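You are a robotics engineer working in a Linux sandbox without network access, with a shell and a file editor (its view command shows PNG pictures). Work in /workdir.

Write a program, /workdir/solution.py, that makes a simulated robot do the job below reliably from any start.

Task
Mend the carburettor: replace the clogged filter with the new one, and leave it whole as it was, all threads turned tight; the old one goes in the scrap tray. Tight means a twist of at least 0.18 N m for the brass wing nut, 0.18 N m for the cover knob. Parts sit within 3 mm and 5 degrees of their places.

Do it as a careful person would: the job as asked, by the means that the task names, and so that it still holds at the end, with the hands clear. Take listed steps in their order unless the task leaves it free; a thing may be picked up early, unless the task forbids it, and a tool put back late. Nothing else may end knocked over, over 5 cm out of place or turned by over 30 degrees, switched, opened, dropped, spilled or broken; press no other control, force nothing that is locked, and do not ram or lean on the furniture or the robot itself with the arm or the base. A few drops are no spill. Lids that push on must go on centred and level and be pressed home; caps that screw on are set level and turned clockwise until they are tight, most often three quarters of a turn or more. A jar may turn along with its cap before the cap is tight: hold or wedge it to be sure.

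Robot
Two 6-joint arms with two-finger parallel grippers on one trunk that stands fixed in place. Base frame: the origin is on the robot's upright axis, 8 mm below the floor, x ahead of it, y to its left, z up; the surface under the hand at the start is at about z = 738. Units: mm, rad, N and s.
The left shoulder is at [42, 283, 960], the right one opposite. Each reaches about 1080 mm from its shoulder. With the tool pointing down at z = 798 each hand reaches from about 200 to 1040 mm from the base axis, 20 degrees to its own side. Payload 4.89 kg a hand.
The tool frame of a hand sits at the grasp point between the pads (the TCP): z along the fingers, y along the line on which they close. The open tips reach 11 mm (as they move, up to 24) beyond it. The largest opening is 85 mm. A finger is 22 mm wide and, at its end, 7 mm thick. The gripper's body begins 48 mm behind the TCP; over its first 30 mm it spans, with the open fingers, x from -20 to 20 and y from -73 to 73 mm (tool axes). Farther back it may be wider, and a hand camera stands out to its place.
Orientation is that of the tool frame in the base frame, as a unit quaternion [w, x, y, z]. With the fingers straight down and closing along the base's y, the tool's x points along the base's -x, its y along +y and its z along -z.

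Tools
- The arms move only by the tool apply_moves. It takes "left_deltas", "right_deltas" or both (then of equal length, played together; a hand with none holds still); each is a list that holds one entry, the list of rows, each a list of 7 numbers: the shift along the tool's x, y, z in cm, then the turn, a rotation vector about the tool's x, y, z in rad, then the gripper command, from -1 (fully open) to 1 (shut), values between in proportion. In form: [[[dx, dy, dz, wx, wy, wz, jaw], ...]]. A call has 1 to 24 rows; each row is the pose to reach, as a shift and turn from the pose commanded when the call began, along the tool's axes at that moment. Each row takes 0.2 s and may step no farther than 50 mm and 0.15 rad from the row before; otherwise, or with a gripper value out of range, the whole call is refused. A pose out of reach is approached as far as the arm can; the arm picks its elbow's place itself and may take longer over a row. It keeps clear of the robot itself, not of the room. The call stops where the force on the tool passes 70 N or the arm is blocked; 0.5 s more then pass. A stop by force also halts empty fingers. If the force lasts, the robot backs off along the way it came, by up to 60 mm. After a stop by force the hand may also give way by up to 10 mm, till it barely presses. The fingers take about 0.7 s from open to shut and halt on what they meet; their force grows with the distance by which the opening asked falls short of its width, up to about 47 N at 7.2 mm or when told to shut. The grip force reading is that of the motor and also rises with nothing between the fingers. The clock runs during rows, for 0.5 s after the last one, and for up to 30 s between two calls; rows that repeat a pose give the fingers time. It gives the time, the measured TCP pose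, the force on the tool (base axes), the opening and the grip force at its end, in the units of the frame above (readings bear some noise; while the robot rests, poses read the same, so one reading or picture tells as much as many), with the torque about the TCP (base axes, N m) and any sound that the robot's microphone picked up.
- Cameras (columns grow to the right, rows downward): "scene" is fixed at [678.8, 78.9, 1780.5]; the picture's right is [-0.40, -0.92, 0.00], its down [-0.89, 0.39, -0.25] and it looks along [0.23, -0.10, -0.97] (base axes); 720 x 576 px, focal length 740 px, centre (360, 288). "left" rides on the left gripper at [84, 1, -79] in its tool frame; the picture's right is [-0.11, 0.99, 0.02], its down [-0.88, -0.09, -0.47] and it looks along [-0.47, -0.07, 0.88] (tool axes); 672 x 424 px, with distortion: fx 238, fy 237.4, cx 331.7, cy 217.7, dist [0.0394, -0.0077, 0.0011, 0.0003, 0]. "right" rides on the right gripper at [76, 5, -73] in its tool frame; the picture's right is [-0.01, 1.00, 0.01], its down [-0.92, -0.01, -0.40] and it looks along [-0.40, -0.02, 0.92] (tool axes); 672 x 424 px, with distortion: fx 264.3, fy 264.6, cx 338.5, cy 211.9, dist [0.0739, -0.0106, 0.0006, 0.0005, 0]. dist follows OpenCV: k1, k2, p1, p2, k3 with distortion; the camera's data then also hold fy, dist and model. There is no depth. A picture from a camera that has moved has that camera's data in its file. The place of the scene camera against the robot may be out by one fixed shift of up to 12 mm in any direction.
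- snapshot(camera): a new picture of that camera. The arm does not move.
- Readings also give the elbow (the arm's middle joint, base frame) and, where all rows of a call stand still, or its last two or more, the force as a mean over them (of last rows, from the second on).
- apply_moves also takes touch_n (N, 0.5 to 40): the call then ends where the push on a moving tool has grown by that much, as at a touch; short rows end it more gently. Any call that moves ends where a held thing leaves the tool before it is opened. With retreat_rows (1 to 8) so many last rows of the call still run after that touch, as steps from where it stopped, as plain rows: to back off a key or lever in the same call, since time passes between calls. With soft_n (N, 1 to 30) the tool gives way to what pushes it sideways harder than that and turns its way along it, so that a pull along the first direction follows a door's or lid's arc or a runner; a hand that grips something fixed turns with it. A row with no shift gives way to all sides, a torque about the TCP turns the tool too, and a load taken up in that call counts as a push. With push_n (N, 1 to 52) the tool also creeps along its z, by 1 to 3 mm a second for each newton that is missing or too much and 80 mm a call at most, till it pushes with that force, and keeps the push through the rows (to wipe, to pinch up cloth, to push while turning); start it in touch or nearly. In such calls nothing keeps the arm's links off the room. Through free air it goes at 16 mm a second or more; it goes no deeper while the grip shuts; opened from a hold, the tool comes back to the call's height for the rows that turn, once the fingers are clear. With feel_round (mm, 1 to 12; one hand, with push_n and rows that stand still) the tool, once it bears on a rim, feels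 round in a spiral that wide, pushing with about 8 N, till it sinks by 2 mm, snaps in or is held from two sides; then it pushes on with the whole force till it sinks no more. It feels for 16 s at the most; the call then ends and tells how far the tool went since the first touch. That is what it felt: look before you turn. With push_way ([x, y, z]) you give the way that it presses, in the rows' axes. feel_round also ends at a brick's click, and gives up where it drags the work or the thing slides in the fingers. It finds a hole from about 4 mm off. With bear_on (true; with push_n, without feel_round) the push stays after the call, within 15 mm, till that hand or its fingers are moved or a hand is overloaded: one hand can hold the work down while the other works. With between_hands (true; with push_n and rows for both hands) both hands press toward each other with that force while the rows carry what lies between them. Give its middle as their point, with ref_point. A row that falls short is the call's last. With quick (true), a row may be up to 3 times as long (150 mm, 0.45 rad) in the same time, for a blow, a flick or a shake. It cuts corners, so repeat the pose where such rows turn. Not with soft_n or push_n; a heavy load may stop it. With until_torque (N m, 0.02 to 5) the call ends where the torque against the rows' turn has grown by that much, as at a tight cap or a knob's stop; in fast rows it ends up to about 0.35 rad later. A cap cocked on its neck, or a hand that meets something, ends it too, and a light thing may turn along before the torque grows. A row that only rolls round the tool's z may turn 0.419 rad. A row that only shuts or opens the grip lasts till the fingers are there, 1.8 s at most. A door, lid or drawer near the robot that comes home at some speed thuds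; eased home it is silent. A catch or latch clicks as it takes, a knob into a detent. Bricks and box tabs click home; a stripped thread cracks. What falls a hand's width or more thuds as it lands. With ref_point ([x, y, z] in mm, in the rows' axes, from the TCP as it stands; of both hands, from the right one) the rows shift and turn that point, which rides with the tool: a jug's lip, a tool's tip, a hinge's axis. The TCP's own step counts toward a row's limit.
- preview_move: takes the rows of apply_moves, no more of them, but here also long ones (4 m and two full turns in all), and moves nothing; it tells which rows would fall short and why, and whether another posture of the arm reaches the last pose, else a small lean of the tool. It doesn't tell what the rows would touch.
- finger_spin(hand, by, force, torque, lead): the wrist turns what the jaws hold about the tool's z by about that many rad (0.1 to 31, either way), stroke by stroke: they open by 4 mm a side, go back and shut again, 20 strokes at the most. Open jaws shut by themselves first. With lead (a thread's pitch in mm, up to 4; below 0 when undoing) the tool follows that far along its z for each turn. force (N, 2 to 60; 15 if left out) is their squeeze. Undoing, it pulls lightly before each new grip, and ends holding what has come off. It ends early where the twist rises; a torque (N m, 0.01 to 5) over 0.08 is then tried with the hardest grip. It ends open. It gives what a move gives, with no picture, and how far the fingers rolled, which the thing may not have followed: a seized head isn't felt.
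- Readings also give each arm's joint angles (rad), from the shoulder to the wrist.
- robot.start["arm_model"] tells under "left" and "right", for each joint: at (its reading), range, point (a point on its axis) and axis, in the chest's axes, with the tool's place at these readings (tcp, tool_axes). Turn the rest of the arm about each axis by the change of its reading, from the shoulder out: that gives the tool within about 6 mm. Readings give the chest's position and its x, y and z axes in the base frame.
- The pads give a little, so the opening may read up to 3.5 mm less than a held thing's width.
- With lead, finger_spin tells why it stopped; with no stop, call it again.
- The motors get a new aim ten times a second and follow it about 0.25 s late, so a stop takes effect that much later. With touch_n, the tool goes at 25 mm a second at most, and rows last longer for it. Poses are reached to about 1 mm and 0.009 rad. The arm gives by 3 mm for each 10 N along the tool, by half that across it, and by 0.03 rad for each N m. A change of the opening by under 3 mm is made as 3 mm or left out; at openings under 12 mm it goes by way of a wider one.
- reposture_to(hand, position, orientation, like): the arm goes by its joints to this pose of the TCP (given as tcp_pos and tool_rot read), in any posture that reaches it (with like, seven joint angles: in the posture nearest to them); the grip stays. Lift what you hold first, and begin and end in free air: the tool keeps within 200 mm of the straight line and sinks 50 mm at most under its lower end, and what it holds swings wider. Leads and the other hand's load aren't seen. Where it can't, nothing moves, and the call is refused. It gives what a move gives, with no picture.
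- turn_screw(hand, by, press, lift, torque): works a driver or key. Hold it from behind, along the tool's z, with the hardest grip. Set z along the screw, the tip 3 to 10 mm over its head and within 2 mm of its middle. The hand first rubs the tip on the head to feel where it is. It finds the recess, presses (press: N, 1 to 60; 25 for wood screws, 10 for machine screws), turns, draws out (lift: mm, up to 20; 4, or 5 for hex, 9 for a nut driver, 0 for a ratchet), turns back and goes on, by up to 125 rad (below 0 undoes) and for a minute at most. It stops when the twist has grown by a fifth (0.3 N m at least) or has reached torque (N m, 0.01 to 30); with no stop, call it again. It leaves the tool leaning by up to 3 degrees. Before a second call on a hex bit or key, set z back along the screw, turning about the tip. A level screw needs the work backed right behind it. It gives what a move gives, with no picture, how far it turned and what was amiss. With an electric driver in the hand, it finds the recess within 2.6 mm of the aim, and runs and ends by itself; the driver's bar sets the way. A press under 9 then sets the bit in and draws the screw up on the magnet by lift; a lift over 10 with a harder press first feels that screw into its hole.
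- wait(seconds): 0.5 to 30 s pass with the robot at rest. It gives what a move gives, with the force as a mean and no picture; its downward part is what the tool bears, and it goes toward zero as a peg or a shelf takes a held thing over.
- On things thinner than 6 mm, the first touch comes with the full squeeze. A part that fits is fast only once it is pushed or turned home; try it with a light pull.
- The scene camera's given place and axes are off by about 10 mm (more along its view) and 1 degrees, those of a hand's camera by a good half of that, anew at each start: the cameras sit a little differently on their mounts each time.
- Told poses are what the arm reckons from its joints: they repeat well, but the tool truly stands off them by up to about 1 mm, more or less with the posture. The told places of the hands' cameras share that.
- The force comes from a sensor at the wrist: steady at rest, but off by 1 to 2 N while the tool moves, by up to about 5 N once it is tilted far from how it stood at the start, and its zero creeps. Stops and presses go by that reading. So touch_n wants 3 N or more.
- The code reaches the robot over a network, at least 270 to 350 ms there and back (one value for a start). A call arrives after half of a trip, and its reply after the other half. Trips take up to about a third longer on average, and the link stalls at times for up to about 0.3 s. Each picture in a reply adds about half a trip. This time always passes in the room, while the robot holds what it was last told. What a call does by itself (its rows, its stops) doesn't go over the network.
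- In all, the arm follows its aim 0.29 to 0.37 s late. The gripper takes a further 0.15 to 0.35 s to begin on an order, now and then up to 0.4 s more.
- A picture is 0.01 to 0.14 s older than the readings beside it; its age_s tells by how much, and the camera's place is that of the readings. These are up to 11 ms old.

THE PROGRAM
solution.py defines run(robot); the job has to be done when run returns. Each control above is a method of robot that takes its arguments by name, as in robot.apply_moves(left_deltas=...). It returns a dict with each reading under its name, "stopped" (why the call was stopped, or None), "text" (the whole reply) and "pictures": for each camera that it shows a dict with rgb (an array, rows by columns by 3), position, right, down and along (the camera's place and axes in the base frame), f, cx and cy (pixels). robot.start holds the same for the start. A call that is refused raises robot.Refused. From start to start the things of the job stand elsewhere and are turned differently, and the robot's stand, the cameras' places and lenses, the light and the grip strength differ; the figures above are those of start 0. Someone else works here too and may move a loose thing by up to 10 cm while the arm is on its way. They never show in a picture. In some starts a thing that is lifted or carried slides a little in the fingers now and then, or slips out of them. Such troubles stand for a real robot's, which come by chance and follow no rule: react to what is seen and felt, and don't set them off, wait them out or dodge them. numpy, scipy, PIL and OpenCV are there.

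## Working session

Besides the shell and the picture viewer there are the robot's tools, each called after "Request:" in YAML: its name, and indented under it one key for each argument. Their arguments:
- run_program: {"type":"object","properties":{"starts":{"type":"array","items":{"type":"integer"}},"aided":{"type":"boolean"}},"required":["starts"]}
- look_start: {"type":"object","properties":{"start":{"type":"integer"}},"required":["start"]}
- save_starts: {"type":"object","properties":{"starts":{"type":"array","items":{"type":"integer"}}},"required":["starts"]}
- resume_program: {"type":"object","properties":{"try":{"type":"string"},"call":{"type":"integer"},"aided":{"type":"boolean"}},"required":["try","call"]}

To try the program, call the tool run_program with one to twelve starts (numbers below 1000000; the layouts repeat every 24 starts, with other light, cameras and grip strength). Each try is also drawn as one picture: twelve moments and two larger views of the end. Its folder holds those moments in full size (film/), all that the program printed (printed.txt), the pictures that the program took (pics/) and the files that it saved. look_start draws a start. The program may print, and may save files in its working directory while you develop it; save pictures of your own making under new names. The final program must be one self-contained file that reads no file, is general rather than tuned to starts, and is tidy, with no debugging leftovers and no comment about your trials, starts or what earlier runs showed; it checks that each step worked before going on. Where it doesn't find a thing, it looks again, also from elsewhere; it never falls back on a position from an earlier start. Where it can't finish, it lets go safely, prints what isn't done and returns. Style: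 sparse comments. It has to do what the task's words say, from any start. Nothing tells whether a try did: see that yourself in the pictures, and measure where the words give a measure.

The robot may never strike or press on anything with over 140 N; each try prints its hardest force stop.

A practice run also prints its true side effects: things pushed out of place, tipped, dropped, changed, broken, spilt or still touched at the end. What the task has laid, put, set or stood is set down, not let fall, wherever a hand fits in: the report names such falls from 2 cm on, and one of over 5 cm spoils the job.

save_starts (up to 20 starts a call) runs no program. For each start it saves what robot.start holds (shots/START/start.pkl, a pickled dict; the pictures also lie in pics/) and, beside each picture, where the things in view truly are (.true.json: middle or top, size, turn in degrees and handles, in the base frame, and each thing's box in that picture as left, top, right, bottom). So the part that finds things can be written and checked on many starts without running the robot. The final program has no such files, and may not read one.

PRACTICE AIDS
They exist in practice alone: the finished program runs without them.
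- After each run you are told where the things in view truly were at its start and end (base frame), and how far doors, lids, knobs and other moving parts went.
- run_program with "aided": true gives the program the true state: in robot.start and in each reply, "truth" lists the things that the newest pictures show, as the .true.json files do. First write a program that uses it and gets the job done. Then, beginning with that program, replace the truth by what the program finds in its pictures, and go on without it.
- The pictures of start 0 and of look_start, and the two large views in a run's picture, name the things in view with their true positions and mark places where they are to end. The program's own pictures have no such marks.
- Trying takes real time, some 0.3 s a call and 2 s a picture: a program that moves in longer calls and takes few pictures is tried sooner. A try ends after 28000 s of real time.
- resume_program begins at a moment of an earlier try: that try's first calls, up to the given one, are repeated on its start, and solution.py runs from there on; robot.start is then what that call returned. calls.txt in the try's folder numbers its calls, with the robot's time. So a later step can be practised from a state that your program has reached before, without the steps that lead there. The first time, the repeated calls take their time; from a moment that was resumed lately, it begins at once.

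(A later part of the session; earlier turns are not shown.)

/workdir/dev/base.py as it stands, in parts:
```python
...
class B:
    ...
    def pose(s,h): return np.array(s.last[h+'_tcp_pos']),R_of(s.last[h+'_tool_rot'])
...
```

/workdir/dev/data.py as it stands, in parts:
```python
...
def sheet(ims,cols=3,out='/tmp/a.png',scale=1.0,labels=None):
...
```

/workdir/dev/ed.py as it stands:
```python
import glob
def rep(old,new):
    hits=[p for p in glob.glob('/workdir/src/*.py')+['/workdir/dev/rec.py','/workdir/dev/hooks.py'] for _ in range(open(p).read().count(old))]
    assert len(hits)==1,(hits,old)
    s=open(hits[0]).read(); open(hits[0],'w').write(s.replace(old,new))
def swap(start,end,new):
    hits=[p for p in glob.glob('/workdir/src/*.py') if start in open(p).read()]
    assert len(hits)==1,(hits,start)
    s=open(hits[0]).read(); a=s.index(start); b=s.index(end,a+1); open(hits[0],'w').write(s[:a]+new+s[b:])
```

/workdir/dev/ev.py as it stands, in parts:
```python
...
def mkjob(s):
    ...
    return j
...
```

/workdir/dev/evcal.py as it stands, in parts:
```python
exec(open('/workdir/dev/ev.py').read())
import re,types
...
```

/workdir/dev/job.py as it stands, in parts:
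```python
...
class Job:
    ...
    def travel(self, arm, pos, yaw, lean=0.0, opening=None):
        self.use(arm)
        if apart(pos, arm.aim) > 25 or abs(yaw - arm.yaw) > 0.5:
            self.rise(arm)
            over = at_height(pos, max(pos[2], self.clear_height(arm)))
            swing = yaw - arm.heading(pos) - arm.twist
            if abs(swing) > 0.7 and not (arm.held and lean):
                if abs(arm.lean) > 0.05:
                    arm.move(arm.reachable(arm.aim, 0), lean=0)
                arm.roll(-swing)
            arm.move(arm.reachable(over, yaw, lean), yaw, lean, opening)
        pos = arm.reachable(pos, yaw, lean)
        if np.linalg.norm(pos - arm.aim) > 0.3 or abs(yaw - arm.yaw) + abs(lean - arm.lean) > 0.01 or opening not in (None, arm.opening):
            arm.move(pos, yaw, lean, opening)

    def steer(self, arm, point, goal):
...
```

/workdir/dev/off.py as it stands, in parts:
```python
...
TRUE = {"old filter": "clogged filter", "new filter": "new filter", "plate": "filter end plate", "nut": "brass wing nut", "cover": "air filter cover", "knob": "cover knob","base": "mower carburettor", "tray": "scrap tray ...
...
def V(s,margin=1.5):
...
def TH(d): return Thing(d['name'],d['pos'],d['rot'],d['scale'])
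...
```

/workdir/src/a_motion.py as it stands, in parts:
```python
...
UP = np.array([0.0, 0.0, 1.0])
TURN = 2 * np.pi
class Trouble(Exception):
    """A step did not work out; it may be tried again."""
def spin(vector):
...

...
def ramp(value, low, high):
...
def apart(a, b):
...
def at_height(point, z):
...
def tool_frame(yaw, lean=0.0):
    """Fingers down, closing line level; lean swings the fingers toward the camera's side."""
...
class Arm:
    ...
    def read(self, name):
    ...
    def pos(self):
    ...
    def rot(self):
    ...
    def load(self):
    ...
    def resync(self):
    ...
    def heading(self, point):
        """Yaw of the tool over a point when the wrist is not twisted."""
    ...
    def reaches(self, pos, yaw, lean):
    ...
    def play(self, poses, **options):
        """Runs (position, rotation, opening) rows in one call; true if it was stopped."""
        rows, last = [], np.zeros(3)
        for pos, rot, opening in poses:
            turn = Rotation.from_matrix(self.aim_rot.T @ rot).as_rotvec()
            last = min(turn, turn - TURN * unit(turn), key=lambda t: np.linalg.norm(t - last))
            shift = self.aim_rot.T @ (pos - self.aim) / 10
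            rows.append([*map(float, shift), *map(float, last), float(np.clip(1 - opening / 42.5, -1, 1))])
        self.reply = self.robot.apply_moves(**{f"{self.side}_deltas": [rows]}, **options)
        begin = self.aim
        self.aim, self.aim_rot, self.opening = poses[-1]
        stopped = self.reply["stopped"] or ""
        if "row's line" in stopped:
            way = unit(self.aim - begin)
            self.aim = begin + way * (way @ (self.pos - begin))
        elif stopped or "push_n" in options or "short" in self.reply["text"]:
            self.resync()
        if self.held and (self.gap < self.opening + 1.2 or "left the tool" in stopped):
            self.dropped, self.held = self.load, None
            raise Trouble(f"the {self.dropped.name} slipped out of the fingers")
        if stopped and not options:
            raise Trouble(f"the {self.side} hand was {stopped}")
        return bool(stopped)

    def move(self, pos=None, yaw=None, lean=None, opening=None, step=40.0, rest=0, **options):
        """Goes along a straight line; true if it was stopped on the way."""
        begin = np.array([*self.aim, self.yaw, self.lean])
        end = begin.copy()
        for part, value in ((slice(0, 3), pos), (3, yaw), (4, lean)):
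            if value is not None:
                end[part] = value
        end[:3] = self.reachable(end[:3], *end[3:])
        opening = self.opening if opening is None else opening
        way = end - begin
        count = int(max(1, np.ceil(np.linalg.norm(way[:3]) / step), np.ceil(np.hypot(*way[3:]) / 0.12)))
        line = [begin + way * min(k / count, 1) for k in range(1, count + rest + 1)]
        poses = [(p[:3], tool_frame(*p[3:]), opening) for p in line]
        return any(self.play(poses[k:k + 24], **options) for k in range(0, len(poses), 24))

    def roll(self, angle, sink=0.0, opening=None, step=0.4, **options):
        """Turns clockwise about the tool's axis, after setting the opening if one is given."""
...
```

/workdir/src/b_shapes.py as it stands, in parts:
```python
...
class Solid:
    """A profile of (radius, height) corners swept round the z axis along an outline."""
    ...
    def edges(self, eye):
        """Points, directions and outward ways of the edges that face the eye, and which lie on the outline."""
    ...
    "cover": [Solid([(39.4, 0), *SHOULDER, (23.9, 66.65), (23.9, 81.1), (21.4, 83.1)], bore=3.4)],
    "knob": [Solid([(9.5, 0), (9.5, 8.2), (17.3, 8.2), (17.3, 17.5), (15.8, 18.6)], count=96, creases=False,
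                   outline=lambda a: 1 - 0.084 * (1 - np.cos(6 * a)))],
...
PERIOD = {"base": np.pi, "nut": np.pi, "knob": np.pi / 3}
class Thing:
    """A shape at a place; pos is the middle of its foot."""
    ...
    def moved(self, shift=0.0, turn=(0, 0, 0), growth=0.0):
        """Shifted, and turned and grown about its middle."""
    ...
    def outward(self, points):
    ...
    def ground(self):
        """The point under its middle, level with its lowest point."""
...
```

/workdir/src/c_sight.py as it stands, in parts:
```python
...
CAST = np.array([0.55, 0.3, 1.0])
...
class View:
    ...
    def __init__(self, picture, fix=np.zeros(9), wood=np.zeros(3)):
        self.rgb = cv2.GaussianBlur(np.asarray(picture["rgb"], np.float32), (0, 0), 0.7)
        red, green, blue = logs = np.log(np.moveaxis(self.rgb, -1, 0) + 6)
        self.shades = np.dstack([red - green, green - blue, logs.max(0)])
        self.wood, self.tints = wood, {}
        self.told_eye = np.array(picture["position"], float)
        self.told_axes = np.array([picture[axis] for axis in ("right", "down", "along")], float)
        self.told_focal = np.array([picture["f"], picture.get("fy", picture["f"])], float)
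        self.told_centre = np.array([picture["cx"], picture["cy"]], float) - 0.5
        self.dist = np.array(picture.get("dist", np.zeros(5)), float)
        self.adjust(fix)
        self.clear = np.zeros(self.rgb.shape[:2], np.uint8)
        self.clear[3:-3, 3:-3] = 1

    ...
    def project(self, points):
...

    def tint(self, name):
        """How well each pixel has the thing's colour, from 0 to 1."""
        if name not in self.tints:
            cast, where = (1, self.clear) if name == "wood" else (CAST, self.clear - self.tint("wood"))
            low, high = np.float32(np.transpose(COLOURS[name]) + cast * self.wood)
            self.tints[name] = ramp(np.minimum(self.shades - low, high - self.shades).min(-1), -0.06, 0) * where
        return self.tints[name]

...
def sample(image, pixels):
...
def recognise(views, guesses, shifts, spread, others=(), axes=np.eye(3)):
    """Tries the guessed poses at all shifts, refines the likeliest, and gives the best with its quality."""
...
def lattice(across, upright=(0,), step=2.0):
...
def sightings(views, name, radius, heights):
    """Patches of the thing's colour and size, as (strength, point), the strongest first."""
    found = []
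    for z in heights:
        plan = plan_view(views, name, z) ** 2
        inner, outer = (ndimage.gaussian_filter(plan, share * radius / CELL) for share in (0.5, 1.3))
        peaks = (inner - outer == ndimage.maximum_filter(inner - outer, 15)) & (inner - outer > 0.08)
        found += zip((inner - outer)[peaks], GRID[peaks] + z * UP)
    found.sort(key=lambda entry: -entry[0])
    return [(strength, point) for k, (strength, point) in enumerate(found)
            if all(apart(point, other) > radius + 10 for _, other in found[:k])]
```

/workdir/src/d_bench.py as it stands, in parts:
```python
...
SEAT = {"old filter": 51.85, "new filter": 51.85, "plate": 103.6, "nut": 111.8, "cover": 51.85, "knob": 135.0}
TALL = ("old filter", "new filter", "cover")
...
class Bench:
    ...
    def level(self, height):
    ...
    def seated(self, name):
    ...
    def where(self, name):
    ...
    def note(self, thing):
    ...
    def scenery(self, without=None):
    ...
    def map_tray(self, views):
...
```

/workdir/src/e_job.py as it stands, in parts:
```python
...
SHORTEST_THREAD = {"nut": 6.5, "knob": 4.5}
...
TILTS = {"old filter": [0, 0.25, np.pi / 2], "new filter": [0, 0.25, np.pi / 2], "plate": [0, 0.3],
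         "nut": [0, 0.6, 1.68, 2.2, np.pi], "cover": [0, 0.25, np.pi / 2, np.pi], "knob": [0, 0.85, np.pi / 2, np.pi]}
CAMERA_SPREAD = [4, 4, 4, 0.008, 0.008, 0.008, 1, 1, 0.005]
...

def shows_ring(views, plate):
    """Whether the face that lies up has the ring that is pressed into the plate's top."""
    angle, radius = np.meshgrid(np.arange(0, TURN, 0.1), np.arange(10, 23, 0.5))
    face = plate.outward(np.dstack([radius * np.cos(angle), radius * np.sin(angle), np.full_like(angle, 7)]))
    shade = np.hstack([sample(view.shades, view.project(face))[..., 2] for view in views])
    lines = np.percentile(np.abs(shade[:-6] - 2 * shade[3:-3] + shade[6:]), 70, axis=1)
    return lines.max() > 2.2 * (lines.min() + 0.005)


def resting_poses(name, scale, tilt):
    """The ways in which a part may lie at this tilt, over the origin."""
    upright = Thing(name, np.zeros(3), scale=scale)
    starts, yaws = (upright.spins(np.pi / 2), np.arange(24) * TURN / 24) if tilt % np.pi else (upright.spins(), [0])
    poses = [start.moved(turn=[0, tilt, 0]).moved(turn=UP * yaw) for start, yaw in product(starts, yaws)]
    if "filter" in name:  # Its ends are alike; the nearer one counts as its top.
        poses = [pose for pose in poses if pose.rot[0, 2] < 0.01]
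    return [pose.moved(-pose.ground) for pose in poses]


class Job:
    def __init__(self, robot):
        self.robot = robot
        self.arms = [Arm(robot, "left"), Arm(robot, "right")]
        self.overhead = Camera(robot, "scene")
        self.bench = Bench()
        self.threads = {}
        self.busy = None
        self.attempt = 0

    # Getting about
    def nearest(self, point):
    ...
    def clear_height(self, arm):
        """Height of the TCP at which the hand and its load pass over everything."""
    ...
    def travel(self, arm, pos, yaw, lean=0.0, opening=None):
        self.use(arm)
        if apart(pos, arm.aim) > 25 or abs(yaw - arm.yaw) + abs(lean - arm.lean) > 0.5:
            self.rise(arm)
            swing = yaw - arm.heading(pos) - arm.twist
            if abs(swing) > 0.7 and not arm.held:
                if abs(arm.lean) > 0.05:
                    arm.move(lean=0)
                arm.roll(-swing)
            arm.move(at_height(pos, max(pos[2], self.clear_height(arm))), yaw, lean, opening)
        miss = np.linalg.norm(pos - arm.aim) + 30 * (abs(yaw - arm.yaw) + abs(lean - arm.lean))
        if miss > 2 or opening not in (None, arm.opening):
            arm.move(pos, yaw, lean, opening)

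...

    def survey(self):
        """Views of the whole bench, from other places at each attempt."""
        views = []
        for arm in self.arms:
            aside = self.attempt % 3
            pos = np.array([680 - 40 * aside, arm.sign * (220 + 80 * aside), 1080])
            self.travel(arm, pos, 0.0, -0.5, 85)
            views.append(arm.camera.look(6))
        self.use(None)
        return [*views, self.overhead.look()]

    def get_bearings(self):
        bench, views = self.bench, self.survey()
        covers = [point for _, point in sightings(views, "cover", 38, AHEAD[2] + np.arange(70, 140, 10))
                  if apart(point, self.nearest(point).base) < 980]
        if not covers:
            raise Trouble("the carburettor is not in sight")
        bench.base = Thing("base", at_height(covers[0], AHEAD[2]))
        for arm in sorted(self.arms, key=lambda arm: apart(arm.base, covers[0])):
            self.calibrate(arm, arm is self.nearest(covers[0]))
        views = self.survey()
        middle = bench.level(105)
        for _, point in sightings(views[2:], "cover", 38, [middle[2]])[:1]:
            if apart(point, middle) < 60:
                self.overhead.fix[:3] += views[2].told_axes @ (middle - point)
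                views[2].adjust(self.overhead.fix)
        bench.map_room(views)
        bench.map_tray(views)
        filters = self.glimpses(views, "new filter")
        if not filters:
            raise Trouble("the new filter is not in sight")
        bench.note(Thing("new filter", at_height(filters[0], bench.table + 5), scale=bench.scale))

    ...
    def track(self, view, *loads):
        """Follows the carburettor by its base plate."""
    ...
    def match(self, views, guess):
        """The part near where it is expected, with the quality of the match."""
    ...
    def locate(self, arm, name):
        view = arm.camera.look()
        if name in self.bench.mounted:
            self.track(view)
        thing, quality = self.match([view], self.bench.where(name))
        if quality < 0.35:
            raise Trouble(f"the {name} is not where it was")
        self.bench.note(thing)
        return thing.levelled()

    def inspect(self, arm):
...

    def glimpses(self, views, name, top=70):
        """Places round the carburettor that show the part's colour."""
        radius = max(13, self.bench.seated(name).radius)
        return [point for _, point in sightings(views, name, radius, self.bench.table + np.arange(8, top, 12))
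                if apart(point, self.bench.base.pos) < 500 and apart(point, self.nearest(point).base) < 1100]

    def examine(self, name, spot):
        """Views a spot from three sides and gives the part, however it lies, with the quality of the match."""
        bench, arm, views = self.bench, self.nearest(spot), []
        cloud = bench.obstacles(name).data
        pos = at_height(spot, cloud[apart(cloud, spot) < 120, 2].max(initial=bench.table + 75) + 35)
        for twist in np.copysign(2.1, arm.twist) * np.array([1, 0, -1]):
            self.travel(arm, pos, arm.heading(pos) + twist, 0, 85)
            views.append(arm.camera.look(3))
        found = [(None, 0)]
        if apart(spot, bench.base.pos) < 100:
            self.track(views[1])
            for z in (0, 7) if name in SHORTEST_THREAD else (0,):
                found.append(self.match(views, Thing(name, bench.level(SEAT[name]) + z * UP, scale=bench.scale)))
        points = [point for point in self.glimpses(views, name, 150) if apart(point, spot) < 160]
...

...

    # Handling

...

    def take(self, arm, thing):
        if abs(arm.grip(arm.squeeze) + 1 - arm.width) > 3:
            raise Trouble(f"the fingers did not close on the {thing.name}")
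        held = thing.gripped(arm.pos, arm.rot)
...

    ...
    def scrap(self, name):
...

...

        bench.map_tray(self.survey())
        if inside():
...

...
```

```bash
cd /workdir && grep -A4 "#188 t417" runs/027_start76/log.txt | cut -c1-120; grep -h -B2 -A6 "#18[5-9] " runs/027_start76/log.txt | grep "^   #" | cut -c1-130 | head -8; sed -n 405,428p runs/027_start76/log.txt | cut -c1-330 | grep -v refine; cat > /tmp/e4.py <<'E'
exec(open('/workdir/dev/ev.py').read())
ims=[];lab=[]
for d,ks,name in [(87,[89,90],'plate'),(83,[102],'nut'),(75,[34,35],'knob'),(80,[34,36],'knob'),(91,[117,118],'cover')]:
    S=load('runs/027_start%d'%d)
    for k in ks:
        s=S[k]; v=V(s); t=TH(s['held']) if s['held'] else mkjob(s).bench.where(name)
        im=s['pic']['rgb'].copy()
        for p in v.edges(t)[1][::3]: cv2.circle(im,tuple(p.round().astype(int).tolist()),0,(0,255,255),-1)
        ims.append(im[30:400,100:570]); lab.append('%d:%d'%(d,k))
sheet(ims,3,scale=1.15,labels=lab)
E
python /tmp/e4.py
```

```text
   #184 t403 l  n9 [ 0.    0.    0.    0.    0.    3.14 -0.04]  p [826.3, 27.4, 870.3] q6 -1.571 F [0.6, 0.8, 0.8] M [-0.11, 0.09,
   #185 t407 l  n9 [ 0.    0.   -0.5   0.    0.   -3.14  1.  ]  p [826.9, 28.1, 871.3] q6 1.573 F [1.0, 3.0, 0.6] M [-0.05, 0.11, 
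   #186 t410 l  n9 [ 0.    0.    0.    0.    0.    3.14 -0.04]  p [826.3, 27.4, 871.5] q6 -1.567 F [0.8, 0.8, 0.8] M [-0.11, 0.12,
   #187 snap left unscrew(nut) locate(left nut) (shot 44)
   #188 t412 l  n1 [ 0.66  0.59  0.79  0.    0.    0.03 -0.04]  p [827.5, 27.8, 870.5] q6 -1.595 F [0.5, 0.8, 0.6] M [-0.11, 0.07,
   #189 t415 l  n9 [ 0.    0.   -0.5   0.    0.   -3.17  1.  ]  p [827.3, 28.1, 871.1] q6 1.567 F [-1.3, -0.1, 0.4] M [-0.22, 0.12
   #190 t417 l  n1 [0. 0. 0. 0. 0. 0. 1.]  p [827.3, 28.2, 871.2] q6 1.566 F [-1.57, -0.45, 0.39] M [-0.2, 0.11, 0.01] g 14.0 30.1
   #191 t418 l  n3 [ 0.  0. -5.  0.  0. -0.  1.] {'touch_n': 3.5} p [827.5, 28.1, 876.2] q6 1.566 F [0.1, 0.9, 0.6] M [-0.12, 0.04
   #192 t419 r  n1 [ 8.11 -0.01 -5.85 -0.   -0.   -0.    1.  ]  p [765.6, -24.7, 770.6] q6 2.768 F [-0.4, 0.4, 2.1] M [0.13, -0.16, 0.0] g 0.0 23.9 
      T brass wing nut [828, 28, 856] yaw -106 tilt 0 [849, 864]
   #193 t421 r  n5 [  23.09    2.61 -168.66    0.      0.      0.      1.  ]  p [682.3, -113.0, 887.9] q6 2.662 F [-0.6, 0.1, -1.0] M [0.16, -0.12, 0.01] g 0.0 24.6 
   #194 t424 r  n10 [ -77.45   72.28 -350.76   -0.27   -0.92    0.53    1.  ]  p [503.6, -397.7, 1035.8] q6 2.674 F [0.1, -0.2, -0.5] M [0.07, 0.01, 0.02] g 0.0 24.2 
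   #195 t426 l  n1 [  0.     0.   -27.58   0.     0.     0.     1.  ] {'touch_n': 9} p [828.1, 28.3, 903.6] q6 1.566 F [0.8, 0.7, 0.4] M [-0.1, 0.12, 0.0] g 14.0 29.8 
      T brass wing nut [828, 28, 884] yaw -106 tilt 0 [877, 892]
= unscrew(nut) left
>> park(left)
= parking((left right)) [ 738.   -123.    736.24]
   #196 t428 l  n1 [ 0.   0.  -6.7  0.   0.   0.   1. ]  p [827.8, 28.2, 909.8] q6 1.566 F [0.8, 0.8, 0.6] M [-0.11, 0.11, 0.0] g 14.0 29.6 
      T brass wing nut [828, 28, 891] yaw -106 tilt 0 [883, 898]
DROP nut 0.5258818165665381 0.0
   #197 t429 l  n3 [ 90.11  19.71 -15.     0.     0.     0.11   1.  ]  p [781.0, -51.0, 925.2] q6 1.564 F [0.7, 1.1, 0.3] M [-0.16, 0.13, 0.01] g 14.0 29.5 
      T brass wing nut [781, -51, 906] yaw -112 tilt 0 [898, 914]
   #198 t431 l  n1 [ 0.    0.    0.    0.    0.    0.   -0.04]  p [780.9, -51.1, 925.2] q6 1.567 F [0.84, 1.4, 0.02] M [-0.16, 0.13, 0.02] g 44.0 0.0 ['heard: thud']
      T brass wing nut [781, -51, 744] yaw -113 tilt 0 [736, 751]
TROUBLE Trouble the nut slipped out of the fingers in ['take_off(nut)', 'park(left)']
> free_hands()
> search(nut)
>> examine(nut [780.76 -51.35 902.44])
   #199 t435 l  n14 [-294.66  442.79 -112.64   -0.      0.01   -0.69   -0.04]  p [500.6, 400.2, 1038.6] q6 1.564 F [0.6, 0.5, 0.2] M [-0.05, 0.08, 0.0] g 44.0 0.0 
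   #200 t438 r  n12 [ 348.97 -280.36  136.2     0.      0.     -1.13   -1.  ]  p [782.9, -50.6, 891.5] q6 2.1 F [0.0, -0.4, -0.5] M [0.06, -0.01, 0.02] g 84.8 0.1 
   #201 snap right search(nut) examine(nut [780.76 -51.35 902.44]) (shot 45)
   #202 t441 r  n6 [ 0.   0.   0.  -0.  -0.  -2.1 -1. ]  p [782.7, -50.8, 892.7] q6 -0.003 F [-0.1, -0.1, -0.4] M [0.03, 0.0, 0.04] g 84.8 0.1 
```

View /tmp/a.png

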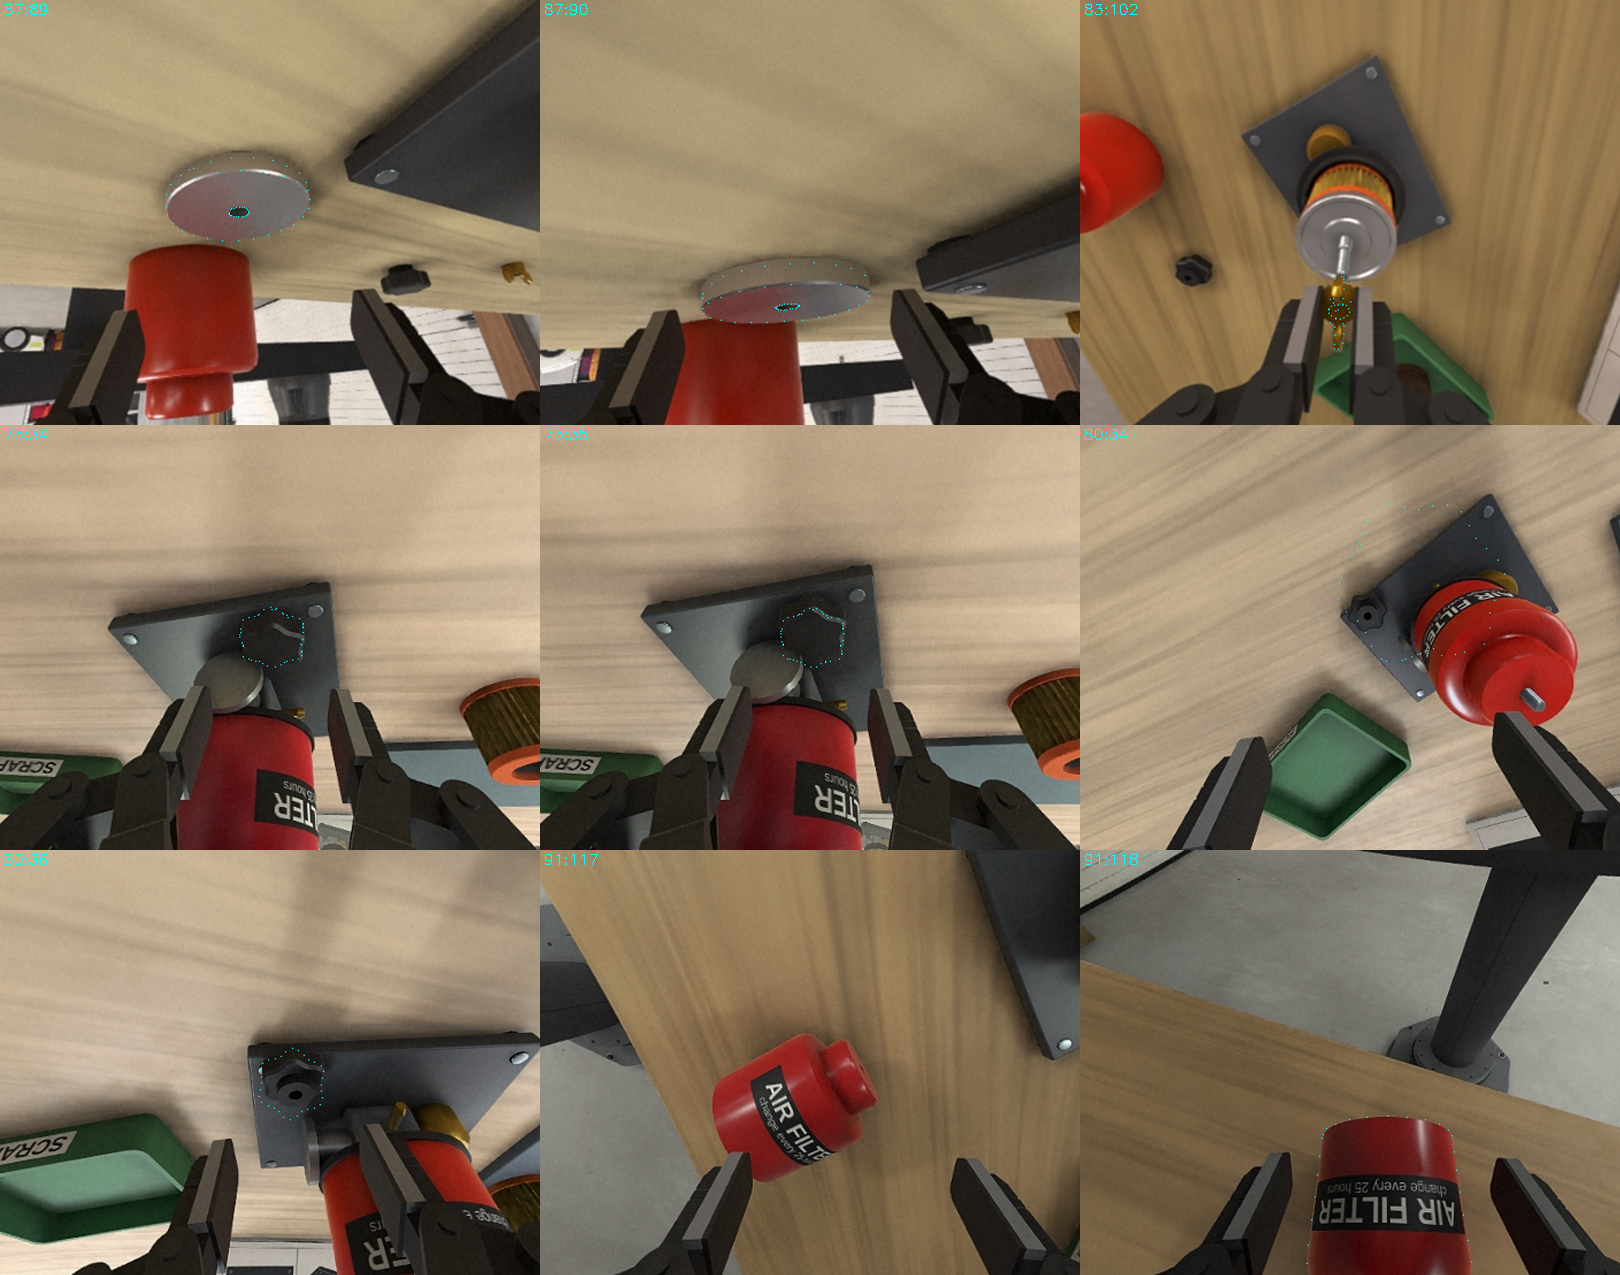

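```bash
cd /workdir && python - <<'E'
exec(open('dev/ed.py').read())
rep('''        elif stopped or "push_n" in options or "short" in self.reply["text"]:
            self.resync()''','''        elif stopped or "push_n" in options or miss > 2.5:
            self.resync()''')
rep('''        stopped = self.reply["stopped"] or ""
''','''        stopped = self.reply["stopped"] or ""
        miss = max(np.linalg.norm(self.pos - self.aim), 40 * np.linalg.norm(self.rot - self.aim_rot))
''')
rep('''            raise Trouble(f"the {self.side} hand was {stopped}")
''','''            raise Trouble(f"the {self.side} hand was {stopped}")
        if miss > 5 and "out of reach" in self.reply["text"]:
            raise Trouble(f"the {self.side} hand fell short")
''')
swap('''        way = end - begin
        count = int(max(1, np.ceil(np.linalg.norm(way[:3])''','''        return any(self.play(poses[k:k + 24], **options) for k in range(0, len(poses), 24))

    def roll''','''        way, skew = end - begin, Rotation.from_matrix(tool_frame(*begin[3:]).T @ self.aim_rot).as_rotvec()
        count = int(np.ceil(max(1, np.linalg.norm(way[:3]) / step, np.linalg.norm([*way[3:], *skew]) / 0.12)))
        poses = []
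        for share in np.minimum(np.arange(1, count + rest + 1) / count, 1):
            row = begin + way * share
            poses.append((row[:3], tool_frame(*row[3:]) @ spin(skew * (1 - share)), opening))
''')
swap('''            swing = yaw - arm.heading(pos)''','''        miss = np.linalg.norm(pos - arm.aim)''','''            over = at_height(pos, max(pos[2], self.clear_height(arm)))
            swing = yaw - arm.heading(pos) - arm.twist
            if abs(swing) > 0.7 and not arm.held:
                if abs(arm.lean) > 0.05:
                    arm.move(lean=0)
                arm.roll(arm.twist + arm.heading(pos) - yaw)
            elif abs(swing) > 0.7 and max(abs(lean), abs(arm.lean)) > 0.4 and arm.reaches(over, yaw, 0):
                arm.move(over, arm.heading(pos) + arm.twist, 0)
                arm.roll(arm.yaw - yaw)
            arm.move(over, yaw, lean, opening)
''')
# knob model
swap('''    "knob": [Solid([(9.5, 0)''','''}
PERIOD''','''    "knob": [Solid([(17.3, 8.2), (17.3, 17.5), (15.8, 18.6)], outline=lambda a: 1 - 0.084 * (1 - np.cos(6 * a)),
                   count=96, creases=False),
             Solid([(8.8, 0), (8.8, 8.2)], bore=3.3, count=32)],
''')
swap("def shows_ring(","def resting_poses(",'''def circles(views, thing, radii, z):
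    """Brightness along circles about the thing's axis, one row for each radius."""
    angle, radius = np.meshgrid(np.arange(0, TURN, 0.1), radii)
    points = thing.outward(np.dstack([radius * np.cos(angle), radius * np.sin(angle), np.full_like(angle, z)]))
    return np.hstack([sample(view.shades, view.project(points))[..., 2] for view in views])


def right_side_up(views, thing):
    """The outlines of plate and knob are alike either way up; the plate's ring and the knob's hole tell."""
    flipped = thing.moved(turn=thing.rot[:, 0] * np.pi)
    if thing.name == "plate":
        shade = circles(views, thing, np.arange(10, 23, 0.5), 7)
        lines = np.percentile(np.abs(shade[:-6] - 2 * shade[3:-3] + shade[6:]), 70, axis=1)
        return thing if lines.max() > 2.2 * (lines.min() + 0.005) else flipped
    if thing.name == "knob" and thing.tilt < 0.5:
        flipped = flipped.moved(thing.rot[:, 2] * 7.5 * thing.scale)
        hole, rim = np.median(circles(views, flipped, [1.2, 6], 0), 1)
        return flipped if hole < rim - 0.15 else thing
    return thing


''')
rep('"knob": [0, 0.85, np.pi / 2, np.pi]','"knob": [0, 0.85, np.pi / 2]')
swap("    def glimpses(self","    def examine(",'''    def glimpses(self, views, name, top=70):
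        """Places round the carburettor that show the part's colour."""
        bench = self.bench
        radius, heights = max(13, bench.seated(name).radius), bench.table + np.arange(8, top, 12)
        others = [thing for thing in bench.loose.values() if thing.name != name]
        return [point for _, point in sightings(views, name, radius, heights)
                if apart(point, bench.base.pos) < 550 and apart(point, self.nearest(point).base) < 1100
                and all(apart(point, thing.middle) > thing.radius for thing in others)]

''')
swap('''        found = [(None, 0)]
        if apart(spot''','''    # Handling''','''        found = []
        if apart(spot, bench.base.pos) < 100:
            self.track(views[1])
            for z in (0, 7) if name in SHORTEST_THREAD else (0,):
                found.append(self.match(views, Thing(name, bench.level(SEAT[name]) + z * UP, scale=bench.scale)))
        points = [point for point in self.glimpses(views, name, 150) if apart(point, spot) < 160][:3]
        if all(apart(point, spot) > 10 for point in points):
            points.append(spot)
        for point, tilt in product(points, TILTS[name]):
            guesses = [pose.moved(at_height(point, bench.table)) for pose in resting_poses(name, bench.scale, tilt)]
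            floors = np.arange(-4, 125 if apart(point, bench.base.pos) < 50 else 13, 4)
            thing, quality = recognise(views, guesses, lattice(18, floors, 3), [5, 5, 5, 0.1, 0.1, 0.2],
                                       bench.scenery(name))
            thing = right_side_up(views, thing)
            found.append((thing, quality * (thing.ground[2] > bench.table - 4)))
        return max(found, key=lambda entry: entry[1])

    def search(self, name):
        """Finds a part again: where it was last, or where the bench looks different than at first."""
        last = self.bench.where(name)

        def spots():
            yield last.middle
            views = self.survey(self.attempt // 3)
            for view, before in zip(views, self.first_views):
                view.keep_changes(before)
            yield from self.glimpses(views, name)[:4]

        for spot in spots():
            thing, quality = self.examine(name, spot)
            if quality > 0.4 and apart(thing.middle, spot) > 40:
                thing, quality = self.examine(name, thing.middle)
            if quality > (0.42 if name in TALL else 0.5):
                self.confirmed = name if apart(thing.middle, last.middle) < 3 else None
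                return self.bench.note(thing)
        raise Trouble(f"the {name} is not to be found")

''')
rep('''    def survey(self):
        """Views of the whole bench, from other places at each attempt."""
        views = []
        for arm in self.arms:
            aside = self.attempt % 3
''','''    def survey(self, aside=0):
        """Views of the whole bench, from the hands and from overhead."""
        views = []
        for arm in self.arms:
''')
rep("bench, views = self.bench, self.survey()","bench, views = self.bench, self.survey(self.attempt % 3)")
rep('''        views = self.survey()
        middle =''','''        views = self.first_views = self.survey(self.attempt % 3)
        middle =''')
rep("bench.map_tray(self.survey())","bench.map_tray(self.survey(self.attempt % 3))")
rep('''        self.busy = None
        self.attempt = 0
''','''        self.first_views = []
        self.busy = None
        self.confirmed = None  # a part that a search found just where a single look had missed it
        self.attempt = 0
''')
rep('''        if quality < 0.35:
            raise Trouble(f"the {name} is not where it was")
''','''        if quality < 0.35:
            if name == self.confirmed and name in self.bench.loose:
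                return self.bench.loose[name]
            raise Trouble(f"the {name} is not where it was")
''')
rep('''    def take(self, arm, thing):
''','''    def take(self, arm, thing):
        self.confirmed = None
''')
rep('''    def tint(self, name):''','''    def keep_changes(self, before):
        """Leaves out what an earlier picture from the same place shows alike."""
        if np.linalg.norm(self.told_eye - before.told_eye) < 10:
            low, high = (bound(before.rgb, np.ones((5, 5))) for bound in (cv2.erode, cv2.dilate))
            self.fresh = ramp(np.maximum(low - self.rgb, self.rgb - high).max(-1), 3, 10)

    def tint(self, name):''')
rep("self.wood, self.tints = wood, {}","self.wood, self.tints, self.fresh = wood, {}, 1")
rep('''            cast, where = (1, self.clear) if name == "wood" else (CAST, self.clear - self.tint("wood"))
''','''            cast, where = (1, self.clear) if name == "wood" else (CAST, (self.clear - self.tint("wood")) * self.fresh)
''')
E
cat > /tmp/e6.py <<'E'
exec(open('/workdir/dev/ev.py').read())
import types
for d in [x[:-10] for x in sorted(glob.glob('runs/027_*/shots.pkl'))]:
    S=load(d); sv=[s for s in S if 'survey' in s['tag']]; first=[V(s,6) for s in sv[3:6]]; done=set()
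    for k in range(6,len(sv)-2,3):
        s=sv[k]; vs=[V(x,6) for x in sv[k:k+3]]
        if np.linalg.norm(vs[0].told_eye-first[0].told_eye)>10: continue
        for v,b in zip(vs,first): v.keep_changes(b)
        j=mkjob(s); j.arms=[types.SimpleNamespace(base=np.array([60,y,960.])) for y in(420,-420)]
        names=[s['stack'][0][7:-1]] if s['stack'][0].startswith('search') else [n for n in s['loose'] if n!='new filter']
        for name in names:
            t=s['T'][TRUE[name]]['centre']
            if (name,tuple(t)) in done: continue
            done.add((name,tuple(t)))
            print(d[-2:],name,t,'eye',[round(np.linalg.norm(v.told_eye-b.told_eye)) for v,b in zip(vs,first)],[int(apart(p,t)) for p in j.glimpses(vs,name)])
E
python /tmp/e6.py
```

```text
72 knob [1768.0, 802.0, 25.0] eye [2, 2, 0] []
73 knob [721.0, 451.0, 752.0] eye [2, 7, 0] [9, 302, 318, 347, 336, 401, 352, 327, 346, 370]
73 cover [676.0, 81.0, 775.0] eye [2, 7, 0] [8]
73 nut [709.0, 174.0, 743.0] eye [2, 7, 0] [8]
73 plate [771.0, -3.0, 741.0] eye [2, 7, 0] [3, 473, 401, 515, 533, 354, 326]
75 knob [715.0, -16.0, 757.0] eye [9, 4, 0] [12, 227, 337]
76 knob [703.0, 90.0, 751.0] eye [0, 2, 0] [109, 2, 148, 185, 166, 125]
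76 cover [648.0, 0.0, 774.0] eye [0, 2, 0] [10]
76 nut [738.0, -125.0, 744.0] eye [0, 2, 0] [5, 196, 184, 223]
76 plate [674.0, 192.0, 740.0] eye [0, 2, 0] [5]
77 knob [697.0, 127.0, 735.0] eye [1, 1, 0] [7, 110, 191]
77 cover [799.0, -39.0, 769.0] eye [1, 1, 0] [3]
77 nut [672.0, 215.0, 734.0] eye [1, 1, 0] [18, 18]
77 plate [587.0, 82.0, 730.0] eye [1, 1, 0] [16]
78 knob [1701.0, 811.0, 8.0] eye [3, 10, 0] []
80 knob [767.0, 12.0, 761.0] eye [1, 8, 0] [10, 40]
83 knob [687.0, 8.0, 737.0] eye [2, 9, 0] [181, 9, 222, 231, 189, 171, 198]
83 cover [648.0, 111.0, 766.0] eye [2, 9, 0] [9]
83 nut [792.0, 263.0, 734.0] eye [2, 9, 0] [7, 39, 36]
83 plate [671.0, 237.0, 732.0] eye [2, 9, 0] [13, 439, 446]
85 knob [708.0, -132.0, 745.0] eye [2, 9, 0] [3]
87 knob [600.0, -122.0, 743.0] eye [7, 1, 0] [161, 225, 178, 216, 18]
87 cover [600.0, 38.0, 776.0] eye [7, 1, 0] [24]
87 nut [638.0, -223.0, 742.0] eye [7, 1, 0] [210, 16, 220]
87 plate [621.0, 167.0, 738.0] eye [7, 1, 0] [18]
91 knob [804.0, 40.0, 730.0] eye [8, 2, 0] [7, 136, 193, 168, 141, 193, 41, 97]
91 cover [649.0, -161.0, 760.0] eye [8, 2, 0] [6]
91 nut [635.0, -32.0, 729.0] eye [8, 2, 0] [14]
91 plate [698.0, 46.0, 725.0] eye [8, 2, 0] [8]
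95 knob [747.0, 36.0, 729.0] eye [1, 8, 0] [6, 232]
95 cover [855.0, 31.0, 758.0] eye [1, 8, 0] [7]
95 nut [697.0, 132.0, 728.0] eye [1, 8, 0] [6, 180, 205]
95 plate [750.0, 206.0, 725.0] eye [1, 8, 0] [4]
```

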